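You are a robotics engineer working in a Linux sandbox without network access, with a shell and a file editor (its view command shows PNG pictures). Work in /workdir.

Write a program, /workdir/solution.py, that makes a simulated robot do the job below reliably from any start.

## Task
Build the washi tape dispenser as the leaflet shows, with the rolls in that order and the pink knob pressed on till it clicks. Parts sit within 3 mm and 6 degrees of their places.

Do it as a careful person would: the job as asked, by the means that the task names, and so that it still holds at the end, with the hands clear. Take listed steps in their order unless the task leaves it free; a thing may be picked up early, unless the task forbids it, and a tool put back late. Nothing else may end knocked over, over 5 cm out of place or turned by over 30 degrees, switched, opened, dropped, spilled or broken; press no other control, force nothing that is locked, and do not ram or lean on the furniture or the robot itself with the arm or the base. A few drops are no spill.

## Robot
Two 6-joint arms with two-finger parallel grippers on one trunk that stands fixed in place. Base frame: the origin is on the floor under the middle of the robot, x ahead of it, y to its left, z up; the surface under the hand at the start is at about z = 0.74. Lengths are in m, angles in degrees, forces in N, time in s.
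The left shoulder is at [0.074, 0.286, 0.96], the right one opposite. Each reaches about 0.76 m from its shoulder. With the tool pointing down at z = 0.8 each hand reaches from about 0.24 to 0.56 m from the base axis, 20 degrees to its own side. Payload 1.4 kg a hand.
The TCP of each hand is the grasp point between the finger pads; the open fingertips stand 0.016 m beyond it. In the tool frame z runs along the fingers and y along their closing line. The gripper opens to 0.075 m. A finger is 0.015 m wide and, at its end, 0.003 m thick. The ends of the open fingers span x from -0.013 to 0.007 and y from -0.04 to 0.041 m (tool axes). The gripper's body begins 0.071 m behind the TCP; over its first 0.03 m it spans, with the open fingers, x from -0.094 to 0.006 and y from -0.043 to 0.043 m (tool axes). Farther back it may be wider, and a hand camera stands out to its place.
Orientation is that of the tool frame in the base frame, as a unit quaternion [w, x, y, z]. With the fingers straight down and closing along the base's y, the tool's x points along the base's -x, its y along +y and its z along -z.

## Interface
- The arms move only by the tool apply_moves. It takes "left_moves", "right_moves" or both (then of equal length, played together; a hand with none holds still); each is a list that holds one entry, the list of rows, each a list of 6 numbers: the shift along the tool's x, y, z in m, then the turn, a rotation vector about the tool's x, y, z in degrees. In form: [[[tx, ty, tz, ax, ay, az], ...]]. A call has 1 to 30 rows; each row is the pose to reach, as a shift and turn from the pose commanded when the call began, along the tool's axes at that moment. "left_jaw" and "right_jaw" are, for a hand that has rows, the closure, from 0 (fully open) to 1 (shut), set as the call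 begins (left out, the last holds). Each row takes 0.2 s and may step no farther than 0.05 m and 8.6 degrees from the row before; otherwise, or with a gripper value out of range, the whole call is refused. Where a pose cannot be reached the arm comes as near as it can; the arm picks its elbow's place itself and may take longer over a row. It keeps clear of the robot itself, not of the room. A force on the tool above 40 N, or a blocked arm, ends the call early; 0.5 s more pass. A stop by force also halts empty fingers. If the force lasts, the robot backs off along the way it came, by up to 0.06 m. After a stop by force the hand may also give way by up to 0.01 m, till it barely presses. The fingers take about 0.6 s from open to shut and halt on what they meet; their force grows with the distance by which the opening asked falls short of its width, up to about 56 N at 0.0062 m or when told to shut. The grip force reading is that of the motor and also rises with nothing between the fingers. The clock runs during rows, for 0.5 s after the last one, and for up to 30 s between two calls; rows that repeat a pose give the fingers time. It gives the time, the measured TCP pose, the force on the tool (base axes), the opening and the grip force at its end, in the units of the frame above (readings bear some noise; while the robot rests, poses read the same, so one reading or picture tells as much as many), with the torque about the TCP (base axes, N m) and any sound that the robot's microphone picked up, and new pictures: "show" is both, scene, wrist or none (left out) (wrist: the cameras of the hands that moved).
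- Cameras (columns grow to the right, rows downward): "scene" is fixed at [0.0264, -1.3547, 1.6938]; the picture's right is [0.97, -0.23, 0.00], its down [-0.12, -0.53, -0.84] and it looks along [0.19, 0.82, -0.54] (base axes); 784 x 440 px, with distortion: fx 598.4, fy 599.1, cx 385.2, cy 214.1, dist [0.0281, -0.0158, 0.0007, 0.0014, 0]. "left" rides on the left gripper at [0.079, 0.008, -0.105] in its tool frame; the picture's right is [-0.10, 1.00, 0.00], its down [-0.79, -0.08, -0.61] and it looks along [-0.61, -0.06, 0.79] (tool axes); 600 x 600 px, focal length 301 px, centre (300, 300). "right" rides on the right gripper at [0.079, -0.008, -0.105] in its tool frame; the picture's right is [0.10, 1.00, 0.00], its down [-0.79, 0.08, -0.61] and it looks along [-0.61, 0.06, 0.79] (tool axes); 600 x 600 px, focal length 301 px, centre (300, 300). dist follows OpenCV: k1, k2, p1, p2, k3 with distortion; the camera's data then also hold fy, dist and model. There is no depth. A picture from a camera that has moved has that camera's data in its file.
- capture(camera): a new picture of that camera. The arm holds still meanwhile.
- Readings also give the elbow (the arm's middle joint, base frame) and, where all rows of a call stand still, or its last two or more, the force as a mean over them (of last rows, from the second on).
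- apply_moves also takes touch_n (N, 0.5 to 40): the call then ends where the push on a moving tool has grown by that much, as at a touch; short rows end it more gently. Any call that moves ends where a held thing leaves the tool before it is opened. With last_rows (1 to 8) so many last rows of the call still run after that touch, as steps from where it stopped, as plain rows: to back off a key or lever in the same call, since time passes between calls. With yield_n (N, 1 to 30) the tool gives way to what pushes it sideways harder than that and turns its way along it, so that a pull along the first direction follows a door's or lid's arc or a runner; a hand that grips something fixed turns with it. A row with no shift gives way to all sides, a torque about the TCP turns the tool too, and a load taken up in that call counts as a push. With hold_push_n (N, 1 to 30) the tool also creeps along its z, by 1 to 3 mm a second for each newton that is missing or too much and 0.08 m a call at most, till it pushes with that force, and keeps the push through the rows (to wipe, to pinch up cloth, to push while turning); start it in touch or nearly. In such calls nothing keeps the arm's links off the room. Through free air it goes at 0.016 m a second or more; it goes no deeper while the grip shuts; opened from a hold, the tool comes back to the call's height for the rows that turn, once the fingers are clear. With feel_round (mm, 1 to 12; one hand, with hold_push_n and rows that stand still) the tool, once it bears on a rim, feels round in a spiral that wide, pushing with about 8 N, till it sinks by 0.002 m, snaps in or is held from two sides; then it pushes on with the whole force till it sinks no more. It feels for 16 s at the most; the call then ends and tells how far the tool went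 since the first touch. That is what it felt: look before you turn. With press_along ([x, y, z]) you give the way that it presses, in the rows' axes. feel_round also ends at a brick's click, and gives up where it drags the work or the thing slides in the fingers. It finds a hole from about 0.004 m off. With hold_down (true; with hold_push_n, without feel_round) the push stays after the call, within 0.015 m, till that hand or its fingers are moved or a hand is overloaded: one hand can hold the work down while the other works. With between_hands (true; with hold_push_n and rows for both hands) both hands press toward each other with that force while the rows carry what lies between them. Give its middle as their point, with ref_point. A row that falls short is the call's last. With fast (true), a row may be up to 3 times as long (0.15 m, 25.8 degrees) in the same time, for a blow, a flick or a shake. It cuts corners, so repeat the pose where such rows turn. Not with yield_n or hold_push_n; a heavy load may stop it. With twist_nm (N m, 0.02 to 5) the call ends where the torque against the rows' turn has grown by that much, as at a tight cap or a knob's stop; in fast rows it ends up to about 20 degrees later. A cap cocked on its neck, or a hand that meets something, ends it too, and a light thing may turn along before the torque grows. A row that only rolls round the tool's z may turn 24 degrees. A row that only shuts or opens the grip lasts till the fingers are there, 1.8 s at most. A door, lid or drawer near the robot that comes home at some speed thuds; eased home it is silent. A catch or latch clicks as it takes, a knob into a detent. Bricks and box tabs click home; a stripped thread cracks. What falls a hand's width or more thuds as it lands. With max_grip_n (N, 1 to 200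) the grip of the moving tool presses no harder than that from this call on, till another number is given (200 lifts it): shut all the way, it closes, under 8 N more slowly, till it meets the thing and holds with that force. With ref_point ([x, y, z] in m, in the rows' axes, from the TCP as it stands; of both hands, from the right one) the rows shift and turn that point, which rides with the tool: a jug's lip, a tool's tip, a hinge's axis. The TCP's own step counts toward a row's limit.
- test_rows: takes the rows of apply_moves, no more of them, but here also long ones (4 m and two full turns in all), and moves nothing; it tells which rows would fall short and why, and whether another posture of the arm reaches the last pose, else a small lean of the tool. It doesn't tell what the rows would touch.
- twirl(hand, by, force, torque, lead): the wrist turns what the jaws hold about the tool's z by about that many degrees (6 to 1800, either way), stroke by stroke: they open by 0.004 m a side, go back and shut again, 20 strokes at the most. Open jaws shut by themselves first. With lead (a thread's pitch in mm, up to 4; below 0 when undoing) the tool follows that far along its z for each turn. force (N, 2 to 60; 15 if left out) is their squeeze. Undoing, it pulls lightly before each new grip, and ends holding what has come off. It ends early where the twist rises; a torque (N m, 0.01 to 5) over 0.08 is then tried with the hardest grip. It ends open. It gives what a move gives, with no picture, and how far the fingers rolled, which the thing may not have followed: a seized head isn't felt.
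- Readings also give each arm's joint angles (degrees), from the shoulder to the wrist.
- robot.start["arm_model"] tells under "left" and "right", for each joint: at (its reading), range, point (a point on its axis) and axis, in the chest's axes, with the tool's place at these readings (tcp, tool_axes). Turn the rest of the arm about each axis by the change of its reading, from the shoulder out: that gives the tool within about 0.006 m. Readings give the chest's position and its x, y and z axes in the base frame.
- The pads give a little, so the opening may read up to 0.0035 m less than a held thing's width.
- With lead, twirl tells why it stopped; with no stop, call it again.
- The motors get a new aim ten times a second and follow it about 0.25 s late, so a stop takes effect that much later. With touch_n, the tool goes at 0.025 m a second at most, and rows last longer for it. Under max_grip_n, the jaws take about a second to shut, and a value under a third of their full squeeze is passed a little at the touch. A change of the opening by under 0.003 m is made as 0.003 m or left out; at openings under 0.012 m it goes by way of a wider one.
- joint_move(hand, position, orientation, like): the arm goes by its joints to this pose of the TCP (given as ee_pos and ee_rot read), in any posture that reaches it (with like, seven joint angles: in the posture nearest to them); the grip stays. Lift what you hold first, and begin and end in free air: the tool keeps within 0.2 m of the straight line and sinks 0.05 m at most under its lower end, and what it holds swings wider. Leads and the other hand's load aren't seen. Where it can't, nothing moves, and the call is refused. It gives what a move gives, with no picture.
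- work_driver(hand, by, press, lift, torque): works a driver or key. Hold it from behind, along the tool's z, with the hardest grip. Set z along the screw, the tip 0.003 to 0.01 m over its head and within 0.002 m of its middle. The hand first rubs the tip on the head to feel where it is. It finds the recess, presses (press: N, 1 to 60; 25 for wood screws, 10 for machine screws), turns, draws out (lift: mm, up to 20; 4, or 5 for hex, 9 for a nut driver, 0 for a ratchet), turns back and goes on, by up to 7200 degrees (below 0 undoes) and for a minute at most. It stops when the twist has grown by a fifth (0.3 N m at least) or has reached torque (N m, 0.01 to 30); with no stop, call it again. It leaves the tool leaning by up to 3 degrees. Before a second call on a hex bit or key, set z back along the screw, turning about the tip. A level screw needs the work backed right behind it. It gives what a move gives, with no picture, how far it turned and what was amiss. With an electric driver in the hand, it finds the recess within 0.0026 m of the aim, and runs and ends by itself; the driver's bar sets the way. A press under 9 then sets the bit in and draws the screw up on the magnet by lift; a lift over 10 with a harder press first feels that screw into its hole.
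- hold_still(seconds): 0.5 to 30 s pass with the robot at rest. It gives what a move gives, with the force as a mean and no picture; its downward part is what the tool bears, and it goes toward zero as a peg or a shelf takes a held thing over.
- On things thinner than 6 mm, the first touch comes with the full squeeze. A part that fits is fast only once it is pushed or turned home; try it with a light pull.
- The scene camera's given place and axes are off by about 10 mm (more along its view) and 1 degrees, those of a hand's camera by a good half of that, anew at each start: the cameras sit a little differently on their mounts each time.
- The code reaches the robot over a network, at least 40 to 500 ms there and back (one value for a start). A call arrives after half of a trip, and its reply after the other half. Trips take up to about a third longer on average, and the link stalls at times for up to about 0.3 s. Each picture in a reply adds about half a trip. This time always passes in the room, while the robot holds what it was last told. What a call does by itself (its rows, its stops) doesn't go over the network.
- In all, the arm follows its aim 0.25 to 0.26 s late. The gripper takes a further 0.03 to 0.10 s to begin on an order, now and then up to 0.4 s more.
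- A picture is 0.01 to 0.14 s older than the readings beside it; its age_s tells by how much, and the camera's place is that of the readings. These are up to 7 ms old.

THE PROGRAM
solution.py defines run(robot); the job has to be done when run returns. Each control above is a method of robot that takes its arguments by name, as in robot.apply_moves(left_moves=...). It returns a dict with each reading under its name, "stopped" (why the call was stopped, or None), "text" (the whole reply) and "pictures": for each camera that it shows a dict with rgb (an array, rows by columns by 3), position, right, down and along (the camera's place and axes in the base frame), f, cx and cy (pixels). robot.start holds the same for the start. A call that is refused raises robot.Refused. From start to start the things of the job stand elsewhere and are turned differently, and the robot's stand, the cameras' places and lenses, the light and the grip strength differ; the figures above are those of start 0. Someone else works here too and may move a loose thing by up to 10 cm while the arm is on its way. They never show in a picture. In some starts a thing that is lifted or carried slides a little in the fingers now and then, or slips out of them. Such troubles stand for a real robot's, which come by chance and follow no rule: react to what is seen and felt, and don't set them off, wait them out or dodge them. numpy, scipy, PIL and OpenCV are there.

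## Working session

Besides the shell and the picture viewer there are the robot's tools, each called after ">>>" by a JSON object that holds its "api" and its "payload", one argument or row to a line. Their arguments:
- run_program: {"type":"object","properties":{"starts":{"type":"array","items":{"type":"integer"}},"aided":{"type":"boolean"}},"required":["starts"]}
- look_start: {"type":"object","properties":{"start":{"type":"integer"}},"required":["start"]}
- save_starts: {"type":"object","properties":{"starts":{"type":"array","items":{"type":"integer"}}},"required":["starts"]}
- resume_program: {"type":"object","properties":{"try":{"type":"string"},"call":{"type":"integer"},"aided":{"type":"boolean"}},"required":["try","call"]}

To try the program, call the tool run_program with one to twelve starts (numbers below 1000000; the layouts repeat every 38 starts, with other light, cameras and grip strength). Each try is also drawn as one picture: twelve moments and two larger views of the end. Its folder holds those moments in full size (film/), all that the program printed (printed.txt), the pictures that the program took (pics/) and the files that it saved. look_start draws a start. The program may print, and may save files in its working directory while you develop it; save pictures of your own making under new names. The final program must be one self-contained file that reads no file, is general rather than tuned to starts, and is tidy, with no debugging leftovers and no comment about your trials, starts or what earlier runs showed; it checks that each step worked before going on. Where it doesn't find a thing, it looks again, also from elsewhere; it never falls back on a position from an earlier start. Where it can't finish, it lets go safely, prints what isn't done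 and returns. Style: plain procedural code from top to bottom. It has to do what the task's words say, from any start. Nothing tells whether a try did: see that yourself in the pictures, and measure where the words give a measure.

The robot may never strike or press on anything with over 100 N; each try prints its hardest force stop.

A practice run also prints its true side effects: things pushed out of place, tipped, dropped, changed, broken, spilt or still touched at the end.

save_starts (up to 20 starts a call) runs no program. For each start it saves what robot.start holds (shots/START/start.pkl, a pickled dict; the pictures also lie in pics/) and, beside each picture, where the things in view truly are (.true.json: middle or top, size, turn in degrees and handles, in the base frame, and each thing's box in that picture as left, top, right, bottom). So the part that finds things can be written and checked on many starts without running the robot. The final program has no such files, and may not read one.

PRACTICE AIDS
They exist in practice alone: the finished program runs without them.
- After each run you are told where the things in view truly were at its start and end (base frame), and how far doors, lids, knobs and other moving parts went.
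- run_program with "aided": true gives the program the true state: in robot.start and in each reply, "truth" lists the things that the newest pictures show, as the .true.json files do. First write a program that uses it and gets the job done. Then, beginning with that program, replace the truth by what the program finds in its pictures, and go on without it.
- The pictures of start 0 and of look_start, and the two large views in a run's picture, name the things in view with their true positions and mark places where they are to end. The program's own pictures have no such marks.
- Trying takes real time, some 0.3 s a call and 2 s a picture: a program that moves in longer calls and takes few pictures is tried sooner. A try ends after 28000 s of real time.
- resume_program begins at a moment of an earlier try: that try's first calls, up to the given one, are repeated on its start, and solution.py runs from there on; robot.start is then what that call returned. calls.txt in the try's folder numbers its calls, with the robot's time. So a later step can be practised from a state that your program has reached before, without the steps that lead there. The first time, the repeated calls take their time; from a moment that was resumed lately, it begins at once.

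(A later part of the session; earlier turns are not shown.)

```bash
cd /workdir && cat src/d_world.py src/e_vision.py
```

```text
# ---------------------------------------------------------------- what is known of the room

things = {}    # name: its kind, what it is on (a hand, the base or None for the table) and its pose there
fixtures = []  # (solids, pose) of all that stays where it is
sounds = []    # what the microphone has picked up


def tool_at(hand, q):
    """Where the tool truly is at the joint angles q."""
    arm = arms[hand]
    return arm["true_foot"] @ links(q + arm["offsets"])[3]


def angles_for(hand, T):
    arm = arms[hand]
    return angles(inv(arm["true_foot"]) @ T) - arm["offsets"]


def tool(hand):
    return tool_at(hand, arms[hand]["q"])


def leeway(hand, q):
    """Degrees to the nearest joint limit; below zero where the pose is out of reach."""
    stretched = q[..., 2] + arms[hand]["offsets"][2] - LOW[2]
    return np.minimum(np.minimum(q - LOW, HIGH - q).min(-1), stretched) / DEG


def frame_of(holder):
    return np.eye(4) if holder is None else things["base"]["pose"] if holder == "base" else tool(holder)


def where(name):
    thing = things[name]
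    return frame_of(thing["on"]) @ thing["pose"]


def record(name, T, on=None):
    things[name].update(on=on, pose=inv(frame_of(on)) @ T)


def held_by(hand):
    return next((name for name, thing in things.items() if thing["on"] == hand), None)


def lose(name):
    things[name].update(last=where(name)[:3, 3], on=None, pose=None)


def arm_scene(hand, q, width):
    arm = arms[hand]
    elbow, forearm, wrist, T = [arm["true_foot"] @ link for link in links(q + arm["offsets"])]
    return hand_scene(T, width) + [(WRIST, wrist), (ARM_LINK, forearm), (ARM_LINK, elbow)]


def room(*without):
    """The scene without the arms and without the named things."""
    return fixtures + [(thing["kind"]["solids"], where(name)) for name, thing in things.items()
                       if name not in without and thing["pose"] is not None]


def obstacles(hand, *without):
    """All that this arm has to keep clear of."""
    other = arms[OTHER[hand]]
    return room(*without, held_by(hand)) + arm_scene(OTHER[hand], other["q"], other["width"])


def clearance(points, scene, enough=0.04):
    """How near each set of points (..., n, 3) comes to the scene."""
    flat = points.reshape(-1, 3)
    gap = np.full(len(flat), enough)
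    low, high = flat.min(0), flat.max(0)
    for solids, T in scene:
        for body in solids:
            corners = carry(T, body["corners"])
            a, b = corners.min(0) - enough, corners.max(0) + enough
            if (a < high).all() and (b > low).all():
                i = np.flatnonzero(((flat > a) & (flat < b)).all(1))
                gap[i] = np.minimum(gap[i], outside(body, (flat[i] - T[:3, 3]) @ T[:3, :3]))
    return gap.reshape(points.shape[:-1])


def hand_clearance(tools, width, scene):
    """The hand's least gap to the scene, less an allowance that grows with the distance from the fingertips."""
    points = hand_skin(width)
    allowance = 0.06 * np.hypot(points[:, 0], points[:, 2] - 0.016)
    return (clearance(carry(tools, points), scene) - allowance).min(-1)


def arm_clearance(hand, q, width, scene, load=None):
    """The same for the whole arm at the joint angles q, with the points of what it holds."""
    arm = arms[hand]
    _, forearm, wrist, tools = [arm["true_foot"] @ link for link in links(q + arm["offsets"])]
    points = np.concatenate([carry(wrist, WRIST_SKIN), carry(forearm, LINK_SKIN)], -2)
    gap = np.minimum(hand_clearance(tools, width, scene), clearance(points, scene).min(-1) - 0.01)
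    return gap if load is None else np.minimum(gap, clearance(carry(tools, load), scene).min(-1))


def load_of(hand):
    held = things.get(held_by(hand))
    return held and carry(held["pose"], held["kind"]["skin"])


# ---------------------------------------------------------------- moving

FRICTION = np.array([0.29, 0.40, 0.25, 0.28, 0.22, 0.22]) * DEG  # by so much a joint trails its aim
STIFFNESS = np.array([75, 75, 75, 14, 12, 10])  # N m per radian
BACKLASH = np.array([0.12, 0, 0, 0, 0, 0]) * DEG


class Failed(Exception):
    """A step did not work."""


def read_pose(reply, hand):
    w, x, y, z = reply[hand + "_ee_rot"]
    T = shift(*reply[hand + "_ee_pos"])
    T[:3, :3] = Rotation.from_quat([x, y, z, w]).as_matrix()
    return T


def read_camera(picture):
    T = shift(*picture["position"])
    T[:3, :3] = Rotation.from_matrix(np.c_[picture["right"], picture["down"], picture["along"]]).as_matrix()
    return T


def note(reply):
    """Takes in the readings of a reply. A picture's data give the tool's turn with more digits."""
    sounds.append(str(reply.get("heard", "")))
    for hand, arm in arms.items():
        T = read_pose(reply, hand)
        if hand in reply["pictures"]:
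            T[:3, :3] = read_camera(reply["pictures"][hand])[:3, :3] @ arm["given_mount"][:3, :3].T
        arm["motors"] = angles(inv(arm["foot"]) @ T)
        arm["q"] = np.clip(arm["q"], arm["motors"] - BACKLASH, arm["motors"] + BACKLASH)
        arm["width"] = reply[hand + "_gripper_width"]
        arm["force"] = np.array(reply[hand + "_contact_force"])


def take_aim(robot, hand):
    """Commands the arm to be where it is, so that the commanded pose is known."""
    arm = arms[hand]
    T = arm["foot"] @ links(arm["motors"])[3]
    x, y, z, w = Rotation.from_matrix(T[:3, :3]).as_quat().tolist()
    arm["aim"] = arm["motors"]
    try:
        note(robot.joint_move(hand=hand, position=T[:3, 3].tolist(), orientation=[w, x, y, z]))
    except robot.Refused:
        pass


def rows_to(hand, aims):
    """The rows that take the arm's aim to these joint angles."""
    return [(unpose(inv(links(arms[hand]["aim"])[3]) @ links(aims)[3]) / ([1] * 3 + [DEG] * 3)).tolist()]


def send(robot, hand, aims, pace=1.0, rest=1, **options):
    """Sends the arm's aim through these joint angles. Returns the last reply."""
    arm = arms[hand]
    way = [arm["aim"]]
    for aim in aims:
        for n in range(1, 200):
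            steps = np.linspace(way[-1], aim, n + 1)
            poses = links(steps)[3]
            moves = unpose(inv(poses[:-1]) @ poses[1:]) / ([0.046] * 3 + [8 * DEG] * 3)
            if max(np.linalg.norm(moves.reshape(-1, 3), axis=1).max(), abs(aim - way[-1]).max() / n / (8 * DEG)) <= pace:
                break
        way += list(steps[1:])
    way = np.array(way[1:] + way[-1:] * rest)
    for first in range(0, len(way), 30):
        part = way[first:first + 30]
        reply = robot.apply_moves(**{hand + "_moves": rows_to(hand, part)}, **options)
        arm["aim"] = part[-1]
        note(reply)
        log_reply(hand, reply)
        if reply["stopped"]:
            arm["aim"] = arm["motors"]
        name = held_by(hand)
        if name and (arm["width"] < things[name]["width"] - 5 * MM or "left the tool" in str(reply["stopped"])):
            lose(name)
            raise Failed(f"the {name} slipped out of the fingers")
        if reply["stopped"]:
            break
    return reply


def follow(robot, hand, path, **options):
    """Moves the joints along a path, aiming ahead by what their friction holds back."""
    arm = arms[hand]
    q, lead, aims = arm["q"], np.clip(arm["aim"] - arm["q"], -2 * FRICTION, 2 * FRICTION), []
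    for target in path:
        way = np.sign(target - q) * (abs(target - q) > 0.03 * DEG)
        sticking = np.maximum(way * lead - FRICTION, 0) * np.exp(-abs(target - q) / (0.7 * DEG))
        lead = np.where(way == 0, lead, way * (FRICTION + sticking))
        aims.append(target + lead)
        q = target
    return send(robot, hand, aims, **options)


def slide(robot, hand, T, **options):
    """Moves the tool in a straight line."""
    start = tool(hand)
    x = unpose(inv(start) @ T)
    path = angles_for(hand, between(start, T, int(np.linalg.norm(x[:3]) / 0.02 + np.linalg.norm(x[3:]) / 0.1) + 1))
    if leeway(hand, path).min() < min(-3, leeway(hand, arms[hand]["q"]) - 1):
        raise Failed("out of reach")
    return follow(robot, hand, path, **options)


def settle(robot, hand, T, within=0.7 * MM, tries=4):
    """Nudges the tool till the readings show it at T."""
    for _ in range(tries):
        if np.linalg.norm((tool(hand) - T)[:3, 3]) < within:
            return
        slide(robot, hand, T)


def set_jaw(robot, hand, width, force=None):
    """Opens the fingers to a width; with a force, shuts them on what is between them."""
    options = {hand + "_jaw": float(np.clip(1 - width / FULL_OPENING, 0, 1)), "max_grip_n": force or 200}
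    return send(robot, hand, [arms[hand]["aim"]], rest=5 if force else 1, **options)


def route(hand, goal):
    """Joint angles to pass through on a clear way to the joint angles goal."""
    arm = arms[hand]
    start, scene, load = arm["q"], obstacles(hand), load_of(hand)
    ends = np.array([start, goal])
    end_gaps = arm_clearance(hand, ends, arm["width"], scene, load)
    tools = tool_at(hand, ends)
    raised = [angles_for(hand, shift(z=up) @ tools) for up in (0.03, 0.07, 0.12)]
    backed = [angles_for(hand, tools @ shift(z=-back)) for back in (0.04, 0.09)]
    ways = [[]] + [[(q[0] + q[1]) / 2] for q in raised] + [list(q) for q in raised + backed]
    ways += [[a[0], b[1]] for a in raised + backed for b in raised + backed if a is not b]
    ways += [[q[0], arm["park"], q[1]] for q in raised + backed]
    best_gap, best = -1, None
    for way in ways:
        stops = np.array([start, *way, goal])
        if way and leeway(hand, stops[1:-1]).min() < 0:
            continue
        q = np.vstack([np.linspace(a, b, int(abs(b - a).max() / (2.5 * DEG)) + 3) for a, b in zip(stops, stops[1:])])
        away = np.linalg.norm(tool_at(hand, q)[:, None, :3, 3] - tools[:, :3, 3], axis=2)
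        wanted = np.minimum(0.018, (end_gaps - MM + 0.15 * away).min(1))
        gap = (arm_clearance(hand, q, arm["width"], scene, load) - wanted).min()
        if gap > best_gap:
            best_gap, best = gap, stops[1:]
        if gap >= 0:
            break
    if best_gap < -0.008:
        raise Failed("no clear way")
    return best


def travel(robot, hand, T):
    """Takes the tool to T, clear of all that is known."""
    goal = angles_for(hand, T)
    if leeway(hand, goal) < -1:
        raise Failed("out of reach")
    reply = follow(robot, hand, route(hand, goal))
    if not reply["stopped"] and abs(arms[hand]["motors"] - goal).max() > DEG:
        reply = send(robot, hand, [arms[hand]["aim"]])
    if reply["stopped"]:
        raise Failed("stopped on the way: " + reply["stopped"])
    if np.linalg.norm((tool(hand) - T)[:3, 3]) > 0.01:
        take_aim(robot, hand)
        raise Failed("the arm fell short")


def park(robot, hand):
    if abs(arms[hand]["q"] - arms[hand]["park"]).max() > 3 * DEG:
        travel(robot, hand, tool_at(hand, arms[hand]["park"]))


# ---------------------------------------------------------------- seeing

def view_from(picture, hand):
    arm = arms[hand]
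    image = cv2.GaussianBlur(picture["rgb"].astype(np.float32), (0, 0), 0.6)
    return dict(image=image, f=picture["f"], centre=np.array([picture["cx"], picture["cy"]]) - 0.5, hand=hand,
                q=arm["q"], width=arm["width"], camera=tool(hand) @ arm["mount"])


def snap(robot, hand):
    """A view from the hand's camera, taken with the arm at rest."""
    for _ in range(4):
        before = arms[hand]["motors"]
        reply = send(robot, hand, [arms[hand]["aim"]], rest=0, show="wrist")
        if abs(arms[hand]["motors"] - before).max() < 0.4 * DEG:
            break
        log("still moving", (arms[hand]["motors"] - before) / DEG)
    return log_view(view_from(reply["pictures"][hand], hand))


def pixels(view, points):
    """Pixels of points given in the camera's frame."""
    return points[..., :2] / np.maximum(points[..., 2:], MM) * view["f"] + view["centre"]


def rays_through(view, uv):
    rays = np.c_[(uv - view["centre"]) / view["f"], np.ones(len(uv))] @ view["camera"][:3, :3].T
    return rays / np.linalg.norm(rays, axis=1, keepdims=True)


def in_picture(view, uv, border=0):
    return ((uv >= border) & (uv <= np.array(view["image"].shape[1::-1]) - 1 - border)).all(-1)


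def sample(image, uv):
    uv = np.clip(np.rint(uv), 0, np.array(image.shape[1::-1]) - 1).astype(int)
    return image[uv[..., 1], uv[..., 0]]


def surroundings(view, *without):
    """What else the view shows: the room, the camera's own hand and the other arm."""
    hand = view["hand"]
    other = arms[OTHER[hand]]
    own = hand_scene(tool_at(hand, view["q"]), view["width"])[:2] + [(PALM[:1], tool_at(hand, view["q"]))]
    return [item for item in room(*without) if item[0] is not LEAFLET] + own + hand_scene(tool(OTHER[hand]), other["width"])


def edges(view, solids, T, others, gap=2 * MM):
    """Points on the edges that should show, their normals in the picture and the step of log colour across them."""
    X, eye = inv(view["camera"]) @ T, view["camera"][:3, 3]
    points, tangents = outline(solids, gap, inv(X)[:3, 3])
    seen = carry(X, points)
    uv = pixels(view, seen)
    along = pixels(view, carry(X, points + 0.1 * MM * tangents)) - uv
    length = np.linalg.norm(along, axis=1)
    spaced = np.diff(np.floor(np.cumsum(np.minimum(length * gap / (0.1 * MM) / 2, 1)) + 0.5), prepend=0) > 0
    keep = spaced & (seen[:, 2] > 0.03) & in_picture(view, uv, 4) & (length * seen[:, 2] > 0.02 * MM * view["f"])
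    points, seen, uv, normals = points[keep], seen[keep], uv[keep], along[keep, ::-1] * [-1, 1] / length[keep, None]
    scene = [(solids, T)] + others
    keep = cast(scene, eye, rays_through(view, uv))[0] > np.linalg.norm(seen, axis=1) - MM
    points, uv, normals = points[keep], uv[keep], normals[keep]
    beside = uv + np.array([-3, -0.75, 0.75, 3])[:, None, None] * normals
    rays = rays_through(view, beside.reshape(-1, 2))
    depth, colour, owner = cast(scene, eye, rays)
    x, y, z = carry(inv(tool_at(view["hand"], view["q"])), eye + rays * np.minimum(depth, 1)[:, None]).T
    colour -= 1.3 * ((owner == 0) & (view["width"] < 0.02) & (abs(y) < 0.01) & (abs(x + 0.04) < 0.03) & (abs(z) < 0.025))[:, None]
    steps = np.diff(colour.reshape(4, -1, 3), axis=0)
    size = np.linalg.norm(steps, axis=2)
    keep = (size[1] > 0.25) & (size[[0, 2]].max(0) < 0.5 * size[1]) & (owner.reshape(4, -1)[1:3] == 0).any(0)
    return points[keep], normals[keep], steps[1, keep]


def edge_hits(view, uv, normals, steps, reach):
    """Along each normal: where the picture has steps of the expected kind, and how strong they are."""
    offsets = np.arange(-reach - 1, reach + 2.0)
    profile = 0
    for aside in (-1.5, 0, 1.5):
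        line = (uv + aside * normals[:, ::-1] * [1, -1])[:, None] + offsets[:, None] * normals[:, None]
        profile += cv2.remap(view["image"], line.astype(np.float32), None, cv2.INTER_LINEAR, borderMode=cv2.BORDER_REPLICATE) / 3
    level = cv2.blur(profile, (9, 1), borderType=cv2.BORDER_REPLICATE)[:, 1:-1] if reach > 5 else profile.mean(1, keepdims=True)
    change = (profile[:, 2:] - profile[:, :-2]) / (level + 8)
    wanted = steps - 0.8 * steps.mean(1, keepdims=True)
    wanted /= np.linalg.norm(wanted, axis=1, keepdims=True)
    size = np.linalg.norm(change, axis=2)
    strength = np.sqrt(np.maximum(np.einsum("nlc,nc->nl", change, wanted), 0) * size)
    a, b, c = strength[:, :-2], strength[:, 1:-1], strength[:, 2:]
    peak = (b > a) & (b >= c) & (b > 0.06) & (b > 0.45 * size[:, 1:-1])
    return (offsets[2:-2] + peak * 0.5 * (a - c) / np.minimum(a - 2 * b + c, -1e-6),
            np.minimum(peak * b / (0.35 * np.linalg.norm(steps, axis=1, keepdims=True)), 1))


def fit(view, solids, expected, others, spread, axes=np.eye(4), reaches=(14, 6, 3), start=None):
    """Moves a model onto its edges in the picture. The spread (mm, degrees) about the expected pose is along the axes.

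    Returns the pose and the share of its edges that were found.
    """
    turned = np.kron(np.eye(2), axes[:3, :3].T @ expected[:3, :3])
    prior = turned.T @ np.diag((np.array(spread) * ([MM] * 3 + [DEG] * 3)) ** -2.0) @ turned
    T = expected if start is None else start
    to_camera = inv(view["camera"])
    for reach in reaches:
        points, normals, steps = edges(view, solids, T, others)
        if len(points) < 10:
            return expected, 0.0
        uv = pixels(view, carry(to_camera @ T, points))
        places, strengths = edge_hits(view, uv, normals, steps, reach)
        each = np.arange(len(points))
        for width in np.geomspace(0.7 * reach, max(1, reach / 6), 6):
            X = to_camera @ T
            seen = carry(X, points)
            misses = places - ((pixels(view, seen) - uv) * normals).sum(1, keepdims=True)
            scores = strengths / (1 + (misses / width) ** 2) ** 2
            best = scores.argmax(1)
            miss, weight = misses[each, best], scores[each, best] / width**2
            pull = np.c_[normals, -(normals * seen[:, :2]).sum(1) / seen[:, 2]] * view["f"] / seen[:, 2:] @ X[:3, :3]
            J = np.c_[pull, np.cross(points, pull)]
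            T = T @ pose(np.linalg.solve(J.T @ (J * weight[:, None]) + prior, J.T @ (weight * miss) - prior @ unpose(inv(expected) @ T)))
    good = (abs(miss) < 1.2) & (strengths[each, best] > 0.2)
    log_fit(view, T, points, good)
    return T, float(good.mean())


def best_of(view, solids, T, candidates, others):
    """Among many poses near T, the one whose edges lie best on the picture's."""
    level = np.log(cv2.GaussianBlur(view["image"], (0, 0), 2.4) + 10)
    slopes = np.stack([cv2.Sobel(level, -1, 1, 0), cv2.Sobel(level, -1, 0, 1)], -1).reshape(*level.shape[:2], 6) / 8
    points, normals, steps = edges(view, solids, T, others, 5 * MM)
    if len(points) < 10:
        return T
    wanted = (steps[:, :, None] * normals[:, None]).reshape(-1, 6) / np.linalg.norm(steps, axis=1, keepdims=True)
    scores = [np.clip((sample(slopes, pixels(view, carry(batch, points))) * wanted).sum(2), 0, 0.07).mean(1)
              for batch in np.array_split(inv(view["camera"]) @ candidates, len(candidates) // 500 + 1)]
    return candidates[np.concatenate(scores).argmax()]


def levels(view):
    """The picture's log colours, with its colour cast taken out by the board's known colour."""
    if "levels" not in view:
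        level = np.log(view["image"] + 5)
        uv = np.mgrid[10:600:20, 10:600:20].reshape(2, -1).T
        bare = abs(cast(surroundings(view), view["camera"][:3, 3], rays_through(view, uv))[1] - np.log(SLATE)).max(1) < 0.01
        if bare.sum() > 40:
            off = np.median(sample(level, uv[bare]) - np.log(np.array(SLATE) + 5), 0)
            level -= np.clip(off - off.mean(), -0.1, 0.1).astype(np.float32)
        view["levels"] = level
    return view["levels"]


def likeness(view, colour, shade=0.0):
    """For each pixel, from 0 to 1, how well it suits this colour; shade lets darker pixels pass."""
    if (colour, shade) not in view:
        own = np.log(np.array(colour, np.float32) + 5)
        strength = np.linalg.norm(own - own.mean())
        hue = (own - own.mean()) / strength
        difference = levels(view) - own
        brightness = difference.mean(2)
        along, across = difference @ hue, difference @ np.cross(hue, np.ones(3, np.float32) / 3**0.5)
        tint = (along / max(0.16, 0.42 * strength)) ** 2 + (across / 0.17) ** 2
        darkest = {WHITE: -0.85, WOOD: -1.6}.get(colour, -1.3) - shade
        view[colour, shade] = (brightness > darkest) * (brightness < (0.3 if colour == WALNUT else 0.6)) / (1 + tint**3)
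    return view[colour, shade]


def coloured(view, what, T, others):
    """The share of the thing that is in sight, and how well that part has its colour."""
    uv = pixels(view, carry(inv(view["camera"]) @ T, what["inner"][:150]))
    rays = rays_through(view, uv)
    _, colour, owner = cast([(what["solids"], T)] + others, view["camera"][:3, 3], rays)
    tint = colour - np.log(what["colour"])
    seen = in_picture(view, uv) & (owner == 0)
    own = seen & (np.ptp(tint, axis=1) < 0.01)
    if own.sum() < 6:
        return seen.mean(), 0.0
    return seen.mean(), np.average(sample(likeness(view, what["colour"], 0.6), uv[own]), weights=np.exp(3 * tint[own, 0]))


def guesses(view, what, rest, yaws, count):
    """Scores and poses, best first, at which the outline of a resting thing would enclose its colour in the picture."""
    match, eye = likeness(view, what["colour"]), view["camera"][:3, 3]
    size = what["inner"].std(0).max()
    stride = 3 if size < 0.04 else 4
    near = cv2.blur(match, (9, 9)) > 0.2
    if what["hollow"]:
        near = cv2.morphologyEx(near.astype(np.uint8), cv2.MORPH_CLOSE, np.ones((91, 91), np.uint8)) > 0
    uv = np.argwhere(cv2.dilate(near.astype(np.uint8), np.ones((11, 11), np.uint8))[::stride, ::stride])[:, ::-1] * stride
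    rays = rays_through(view, uv)
    rays = rays[rays[:, 2] < -0.25]
    spots = eye + rays * ((rest[2, 3] - eye[2]) / rays[:, 2:])
    spots += rays * (-BOARD_THICKNESS / rays[:, 2] * ~on_board(spots))[:, None]
    spots = spots[may_lie(what, spots)]
    spots = spots[::len(spots) // 4000 + 1]
    heights = what["inner"] @ rest[2, :3]
    probes = what["inner"][heights > (np.percentile(heights, 75) if what["hollow"] or what["colour"] == WHITE else -1)][:60]
    around = np.array([np.cos(np.arange(16) * np.pi / 8), np.sin(np.arange(16) * np.pi / 8)])
    corners = np.vstack([body["corners"] for body in what["solids"]])
    to_camera, found, chosen = inv(view["camera"]), [], []
    centres = carry(to_camera, spots)[:, None]
    for turned in rz(yaws) @ rest:
        R = to_camera[:3, :3] @ turned[:3, :3]
        score = sample(match, pixels(view, centres + probes @ R.T)).mean(1)
        likely = np.flatnonzero(score > 0.4)
        rim = pixels(view, centres[likely] + corners @ R.T)
        ring = np.take_along_axis(rim, (rim @ around).argmax(1)[..., None], 1) + 3.5 * around.T
        score = score[likely] - 0.8 * np.where(in_picture(view, ring), sample(match, ring), 0.5).mean(1)
        found += [(score[k], shift(*(spots[likely[k]] - turned[:3, 3])) @ turned) for k in np.argsort(-score)[:30]]
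    for score, T in sorted(found, key=lambda item: -item[0]):
        if score > 0.35 and len(chosen) < count and all(np.linalg.norm((T - U)[:3, 3]) > 2 * size for _, U in chosen):
            chosen.append((score, T))
    return chosen


def on_board(spots, margin=0.0):
    """Whether these points are over the board; all are, as long as its place is not known."""
    boards = [T for solids, T in fixtures if solids is BOARD]
    return outside(BOARD[0], carry(inv(boards[0]), spots) * [1, 1, 0] - [0, 0, 7 * MM]) < margin if boards else spots[:, 0] > 0


def may_lie(what, spots):
    """Whether a thing may be at these points: in front of the leaflet, and on the board if it looks like the table."""
    x, y = spots[:, 0], spots[:, 1]
    leaflets = [T for solids, T in fixtures if solids is LEAFLET]
    if not leaflets:
        return (x > 0.3) & (x < 0.72) & (abs(y) < 0.35)
    if what["colour"] == WOOD:
        return on_board(spots, 5 * MM)
    return (x > 0.15) & (x < leaflets[0][0, 3] + 0.13) & (abs(y - leaflets[0][1, 3]) < 0.55)
```

```bash
cd /workdir && cat src/f_survey.py src/g_plan.py
```

```text
# ---------------------------------------------------------------- calibration
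# The readings are off by joint offsets, a shifted foot and a shifted camera. The open fingers in the picture tell
# where the camera sits, and pictures of the dispenser's base from several sides tell the rest.

def begin(robot):
    start = robot.start
    for hand in HANDS:
        axes, picture = start["arm_model"][hand]["point"], start["pictures"][hand]
        foot = shift(*(np.array(start["chest position"]) + [axes[0][0], axes[0][1], axes[1][2]]))
        mount = inv(read_pose(start, hand)) @ read_camera(picture)
        arms[hand] = dict(foot=foot, true_foot=foot, offsets=np.zeros(6), mount=mount, given_mount=mount, q=np.zeros(6),
                          park=angles(inv(foot) @ shift(0.28, 0.47 * SIDE[hand], 0.97) @ DOWN), views=[])
    note(start)
    kinds = {"base": BASE, "dowel": DOWEL, "left cheek": CHEEK, "right cheek": CHEEK, "bar": BAR, "knob": KNOB, **ROLLS}
    things.update({name: dict(kind=what, on=None, pose=None, last=np.array([0.4, 0, BOARD_TOP])) for name, what in kinds.items()})
    fixtures[:] = [(PLATFORM, shift(z=arms["left"]["foot"][2, 3])), (TABLE, shift(0.6, 0, BOARD_TOP))]
    for hand in HANDS:
        take_aim(robot, hand)


def place_base(T):
    things["base"].update(pose=T, seen=True)
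    fixtures[2:4] = [(BOARD, T), (LEAFLET, T)]


def rough_base(view, expected):
    """The base's pose in a view whose camera may be some degrees off."""
    X = inv(view["camera"]) @ expected
    sight = X[:3, 3] / np.linalg.norm(X[:3, 3])
    grid = np.arange(-0.17, 0.171, 0.012)
    turns = products(products(turn(0, grid), turn(1, grid)), np.array([pose(np.r_[0, 0, 0, sight * a * DEG]) for a in (-7, -3.5, 0, 3.5, 7)]))
    others = surroundings(view, "base")[-6:]
    T = best_of(view, BASE["solids"], expected, view["camera"] @ turns @ X, [(BOARD, expected)] + others)
    found = []
    for pockets in (0, 1, -1):
        start = T @ shift(y=pockets * POCKET_PITCH)
        found.append(fit(view, BASE["solids"], expected, [(BOARD, start)] + others, (20, 20, 20, 6, 6, 6), reaches=(16, 10, 6, 3, 3), start=start))
        if found[-1][1] > 0.93:
            break
    return max(found, key=lambda item: item[1])


def find_base(robot, hand):
    for x, y, pitch in ((0.38, 0.06, 18), (0.46, 0.0, 25), (0.36, 0.2, 15), (0.3, -0.03, 10)):
        travel(robot, hand, shift(x, y * SIDE[hand], 0.98) @ ry(-pitch) @ DOWN)
        view = snap(robot, hand)
        found = [rough_base(view, T) for _, T in guesses(view, BASE, shift(z=BOARD_TOP), BASE["yaws"][0], 2)]
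        T, share = max(found, key=lambda item: item[1], default=(None, 0))
        log("first base view", share)
        if share > 0.8:
            arms[hand]["views"].append(dict(view, base=inv(view["camera"]) @ T))
            return T
    raise Failed("the dispenser's base is not in sight")


def base_views(hand, count):
    """Tool poses that show the base, as unlike each other as the arm allows."""
    turns = products(products(rz(np.arange(-100, 101, 20)), ry(-np.arange(-10, 51, 15))), rx([-25, 0, 25]) @ DOWN)
    tools = shift(*things["base"]["pose"][:3, 3]) @ products(turns, shift(x=[-0.015, -0.03], z=[-0.12, -0.19]))
    q = angles_for(hand, tools)
    q = q[(leeway(hand, q) > 8) & (tools[:, 2, 3] > BOARD_TOP + 0.10)]
    q = q[arm_clearance(hand, q, FULL_OPENING, obstacles(hand)) > 0.025]
    chosen = [arms[hand]["q"]]
    for _ in range(count):
        chosen.append(q[np.linalg.norm((q[:, None] - chosen) * [2, 1, 1, 1, 1.5, 0.7], axis=2).min(1).argmax()])
    return tool_at(hand, np.array(sorted(chosen[1:], key=lambda q: q[5])))


def calibrate_mount(hand, views):
    """The camera's place on the hand, from the fingers' outline in the mean of some views."""
    arm = arms[hand]
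    view = dict(views[0], image=np.mean([view["image"] for view in views], 0), camera=arm["given_mount"])
    shapes = [[hull(body["corners"] / MM + [0, s * view["width"] / 2 / MM, 0]) for body in FINGERS[s]] for s in (1, -1)]
    tips, roots = [[solid(shape, BLACK) for finger in shapes for shape in finger[part]] for part in (slice(2), slice(2, 3))]
    across, along = np.arange(-14, 15) * MM, np.arange(-20, 21, 2) * MM
    shifts = view["camera"] @ shift(*np.meshgrid(across, across, along)).reshape(-1, 4, 4) @ inv(view["camera"])
    T = best_of(view, tips, shift(), shifts, [(roots + PALM[:1], shift())])
    T, share = fit(view, tips, shift(), [(roots + PALM[:1], T)], (6, 6, 8, 0.4, 0.4, 0.4), reaches=(5, 3, 3), start=T)
    arm["finger_mount"] = inv(T) @ arm["given_mount"] if share > 0.5 else None
    log("mount", hand, share, unpose(inv(arm["given_mount"]) @ inv(T) @ arm["given_mount"]) / ([MM] * 3 + [DEG] * 3))


def calibrate():
    """Fits both arms' errors and the base's place to all views of the base."""
    base = things["base"]["pose"]
    scale = np.r_[np.tile([3 * DEG] * 6 + [9 * MM] * 3 + [0.4 * DEG] * 3 + [4 * MM] * 3 + [0.5 * DEG] * 3, 2), 0.1, 0.1, 10 * DEG]
    hands = [hand for hand in HANDS if arms[hand]["views"]]
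    angles_seen = {hand: np.array([view["q"] for view in arms[hand]["views"]]) for hand in hands}
    bases_seen = {hand: np.array([view["base"] for view in arms[hand]["views"]]) for hand in hands}

    def adopt(x):
        for hand, errors in zip(HANDS, (x * scale)[:36].reshape(2, 3, 6)):
            arm = arms[hand]
            arm.update(offsets=errors[0], true_foot=arm["foot"] @ pose(errors[1]), mount=arm["given_mount"] @ pose(errors[2]))
        dx, dy, yaw = (x * scale)[36:]
        return shift(base[0, 3] + dx, base[1, 3] + dy, BOARD_TOP) @ turn(2, yaw)

    def misfit(x):
        T, misses = adopt(x), [x]
        for hand in hands:
            arm = arms[hand]
            seen = tool_at(hand, angles_seen[hand]) @ arm["mount"] @ bases_seen[hand]
            misses.append((unpose(inv(T) @ seen) / ([1.0 * MM] * 3 + [0.3 * DEG] * 3)).ravel())
            if arm.get("finger_mount") is not None:
                misses.append(unpose(inv(arm["mount"]) @ arm["finger_mount"]) / ([0.7 * MM] * 3 + [0.3 * DEG] * 3))
        return np.concatenate(misses)

    result = least_squares(misfit, np.zeros(39), loss="soft_l1", f_scale=2.0, max_nfev=25)
    place_base(adopt(result.x))
    log("calibrated", np.sqrt(np.mean(result.fun[39:] ** 2)), things["base"]["pose"][:3, 3] / MM)


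def calibrate_arm(robot, hand):
    arm = arms[hand]
    T = find_base(robot, hand)
    if things["base"]["pose"] is None:
        place_base(shift(T[0, 3], T[1, 3], BOARD_TOP))
    calibrate()
    views = []
    for target in base_views(hand, 6):
        travel(robot, hand, target)
        view = snap(robot, hand)
        views.append(view)
        T, share = rough_base(view, things["base"]["pose"])
        log("base view", share)
        if share > 0.8:
            arm["views"].append(dict(view, base=inv(view["camera"]) @ T))
            calibrate()
    calibrate_mount(hand, views)
    calibrate()


# ---------------------------------------------------------------- finding the parts

OVERVIEWS = [(-0.17, 0.06, 0), (-0.02, 0.22, 20), (-0.17, 0.28, 0)]


def measure(view, name, expected, spread, search=False):
    """A thing's pose near where it is expected, or with search farther off, and from 0 to 1 how surely it is there."""
    what, others = things[name]["kind"], surroundings(view, name)
    T, share = fit(view, what["solids"], expected, others, spread, reaches=(8, 5, 3))
    if search and share < 0.9:
        far, far_share = fit(view, what["solids"], expected, others, np.array(spread) * [2, 2, 1, 2.5, 2.5, 2], reaches=(24, 16, 10, 5, 3))
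        if far_share > share + 0.04:
            T, share = far, far_share
    in_sight, match = coloured(view, what, T, others)
    log("measure", name, share, in_sight, match, unpose(T @ shift(*-expected[:3, 3]) @ inv(expected @ shift(*-expected[:3, 3])))[3:] / DEG, (T - expected)[:3, 3] / MM)
    return T, share * min(1, match / (0.45 if what["hollow"] else 0.7)) * min(1, in_sight / 0.3)


def spot(views, name, heights=(0,)):
    """Searches views for a thing that lies about. Notes its pose and tells whether it was found."""
    what, best, best_pose = things[name]["kind"], 0.55, None
    taken = [(other["kind"]["solids"], where(key)) for key, other in things.items() if key != name and other["pose"] is not None]
    for height in heights:
        for rest, yaws in zip(what["rests"], what["yaws"]):
            found = [(score - 0.5 * np.linalg.norm((T - view["camera"])[:3, 3]), view, T) for view in views
                     for score, T in guesses(view, what, shift(z=BOARD_TOP + height) @ rest, yaws, 4 if what["colour"] == WOOD else 2)
                     if clearance(carry(T, what["inner"]), taken).min() > -4 * MM]
            for _, view, T in sorted(found, key=lambda item: -item[0])[:5]:
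                for spread, doubt in (((10, 10, 1, 1, 1, 10), 0), ((10, 10, 4, 10, 10, 10), 0.08)):
                    fitted, sureness = measure(view, name, T, spread)
                    if sureness - doubt > best:
                        best, best_pose = sureness - doubt, fitted
                    if not 0.3 < sureness < 0.85:
                        break
                if best > 0.85:
                    break
            if best > 0.75:
                break
    log("spot", name, best, None if best_pose is None else best_pose[:3, 3] / MM)
    if best_pose is not None:
        things[name]["pose"] = best_pose
    return best_pose is not None


def overviews(robot, hand, places):
    """Views of the table from places given as (x, y) from the base, towards this hand's side, and the tool's pitch."""
    base, views = things["base"]["pose"], []
    for x, y, pitch in places:
        target = shift(min(base[0, 3] + x, 0.56), base[1, 3] + y * SIDE[hand], 0.96) @ ry(-pitch) @ DOWN
        try:
            travel(robot, hand, target)
        except Failed:
            continue
        views.append(snap(robot, hand))
    return views


def survey(robot):
    views = []
    for hand in HANDS:
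        park(robot, OTHER[hand])
        calibrate_arm(robot, hand)
        views += overviews(robot, hand, OVERVIEWS)
    for view in views:
        view["camera"] = tool_at(view["hand"], view["q"]) @ arms[view["hand"]]["mount"]
    for name in list(things)[1:]:
        spot(views, name)
    cheeks = [things[hand + " cheek"] for hand in HANDS]
    if all(cheek["pose"] is not None for cheek in cheeks) and cheeks[0]["pose"][1, 3] < cheeks[1]["pose"][1, 3]:
        cheeks[0]["pose"], cheeks[1]["pose"] = cheeks[1]["pose"], cheeks[0]["pose"]
    for name, stand in (("left cheek", CHEEK_HOLDER), ("right cheek", CHEEK_HOLDER), ("dowel", DOWEL_RESTS)):
        if things[name]["pose"] is not None:
            T = where(name)
            fixtures.append((stand, shift(*T[:3, 3]) @ turn(2, np.arctan2(-T[0, 1], T[1, 1]))))


# ---------------------------------------------------------------- choosing grasps

PLAY, RELAY_COST = 14 * MM, 2.5


def reach_cost(hand, tools, approach):
    """Grows as the arm nears its limits at these tool poses or at the start of their approach; inf beyond them."""
    ends = np.array([tools, shift(*approach) @ tools])
    q = angles_for(hand, ends)
    spare = leeway(hand, q).min(0)
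    cost = 4 * np.exp(-np.maximum(spare, 0) / 7) + 0.15 * ((q[0] / [2, 9, 9, 2, 1, 2]) ** 2).sum(-1)
    return np.where((spare > 0) & (tools[..., 2, 2] < -0.2), cost, np.inf)


def hold_costs(hand, what, poses, scene, approach, play, least_gap=0.0):
    """For each pose of a part and each of its grasps: the cost of holding it so, and the tool's pose.

    The fingers need play beyond the part's width.
    """
    costs, chosen = [], []
    for hold in what["grasps"]:
        tools = poses[:, None] @ what["symmetries"] @ hold["tool"]
        cost = reach_cost(hand, tools, approach)
        order = np.argsort(cost, 1)[:, :8 if len(poses) == 1 else 3]
        tools, cost = np.take_along_axis(tools, order[..., None, None], 1), np.take_along_axis(cost, order, 1)
        able = np.isfinite(cost)
        if able.any():
            gap = arm_clearance(hand, angles_for(hand, tools[able]), min(hold["width"] + play, FULL_OPENING), scene)
            cost[able] += np.where(gap > least_gap, 3 * np.exp(-np.maximum(gap, least_gap) / (3 * MM)), np.inf)
        best = np.arange(len(poses)), cost.argmin(1)
        costs.append(cost[best])
        chosen.append(tools[best])
    return np.stack(costs, 1), np.stack(chosen, 1)


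def best_hold(hand, name, T, hold, approach=UP, play=PLAY):
    """The easiest tool pose for this grasp of the part at T, among those that its symmetry allows."""
    what = dict(things[name]["kind"], grasps=[hold])
    cost, tools = hold_costs(hand, what, T[None], hindrances(name, T), approach, play, -3 * MM)
    if not np.isfinite(cost[0, 0]):
        raise Failed("no room for the hand")
    return tools[0, 0]


def hindrances(name, T):
    """The scene for a hand that holds a part at T; the rolls in the pockets give way to the fingers."""
    among_rolls = name in ROLLS and np.linalg.norm((inv(where("base")) @ T - GOALS[name])[:3, 3]) < 0.01
    return room(name, *[key for key in ROLLS if among_rolls and things[key]["on"] == "base"])


def free_spots(name, count):
    """Places on the board with the most room around them, where both hands reach."""
    grid = np.array([(x, y, BOARD_TOP + 0.012) for x in np.arange(0.28, 0.56, 0.015) for y in np.arange(-0.3, 0.31, 0.015)])
    x, y, _ = carry(inv(fixtures[2][1]), grid).T
    grid = grid[(x > -0.175) & (x < 0.07) & (abs(y) < 0.35)]
    merit = clearance(grid, room(name)[4:] + [(AXLE_WAY, shift(z=-0.02) @ where("base"))], 0.09) - 0.12 * abs(grid[:, 1])
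    spots = []
    for i in np.argsort(-merit):
        if len(spots) < count and all(np.linalg.norm(grid[i] - spot) > 0.05 for spot in spots):
            spots.append(grid[i])
    return np.array(spots) * [1, 1, 0] + [0, 0, BOARD_TOP]


def resting_places(name):
    """Poses on the board at which a part may be set down."""
    what, scene = things[name]["kind"], room(name)[4:] + [(AXLE_WAY, where("base"))]
    rests = np.array([rz(yaw) @ rest for rest, yaws in what["stands"] for yaw in yaws])
    places = products(shift(*free_spots(name, 8).T), rests)
    points = carry(places, what["skin"])
    return places[(clearance(points, scene, 0.02).min(1) > 0.012) & on_board(points.reshape(-1, 3)).reshape(len(places), -1).all(1)]


def plan(name, goal):
    """The hand and tool pose to pick a part with, and where to set it down for a new grasp (None: at its goal)."""
    what, scene = things[name]["kind"], room(name)
    prices = np.array([hold["cost"] for hold in what["grasps"]])
    picks, onward, stops = {}, {}, {hand: [None] * len(prices) for hand in HANDS}
    for hand in HANDS:
        picks[hand] = hold_costs(hand, what, where(name)[None], scene, UP, PLAY)
        onward[hand] = hold_costs(hand, what, goal[None], hindrances(name, goal), what["approach"], 3 * MM)[0][0] + prices
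        onward[hand][[hand not in what["hands"] or not hold["final"] for hold in what["grasps"]]] = np.inf
    if min((picks[hand][0][0] + onward[hand]).min() for hand in HANDS) > RELAY_COST:
        places = resting_places(name)
        there = {hand: hold_costs(hand, what, places, scene, UP, PLAY)[0] for hand in HANDS}
        for _ in range(2):
            remaining = RELAY_COST + np.min([(there[hand] + onward[hand]).min(1) for hand in HANDS], 0)
            for hand in HANDS:
                relayed = there[hand] + remaining[:, None] + prices
                for g in np.flatnonzero(relayed.min(0) < onward[hand]):
                    onward[hand][g], stops[hand][g] = relayed[:, g].min(), places[relayed[:, g].argmin()]
    hand = min(HANDS, key=lambda hand: (picks[hand][0][0] + onward[hand]).min())
    total = picks[hand][0][0] + onward[hand]
    g = total.argmin()
    log("plan", name, hand, g, picks[hand][0][0][g], onward[hand][g], None if stops[hand][g] is None else unpose(stops[hand][g]) / ([MM] * 3 + [DEG] * 3))
    if not np.isfinite(total[g]):
        raise Failed("no grasp within reach")
    return hand, what["grasps"][g], stops[hand][g]
```

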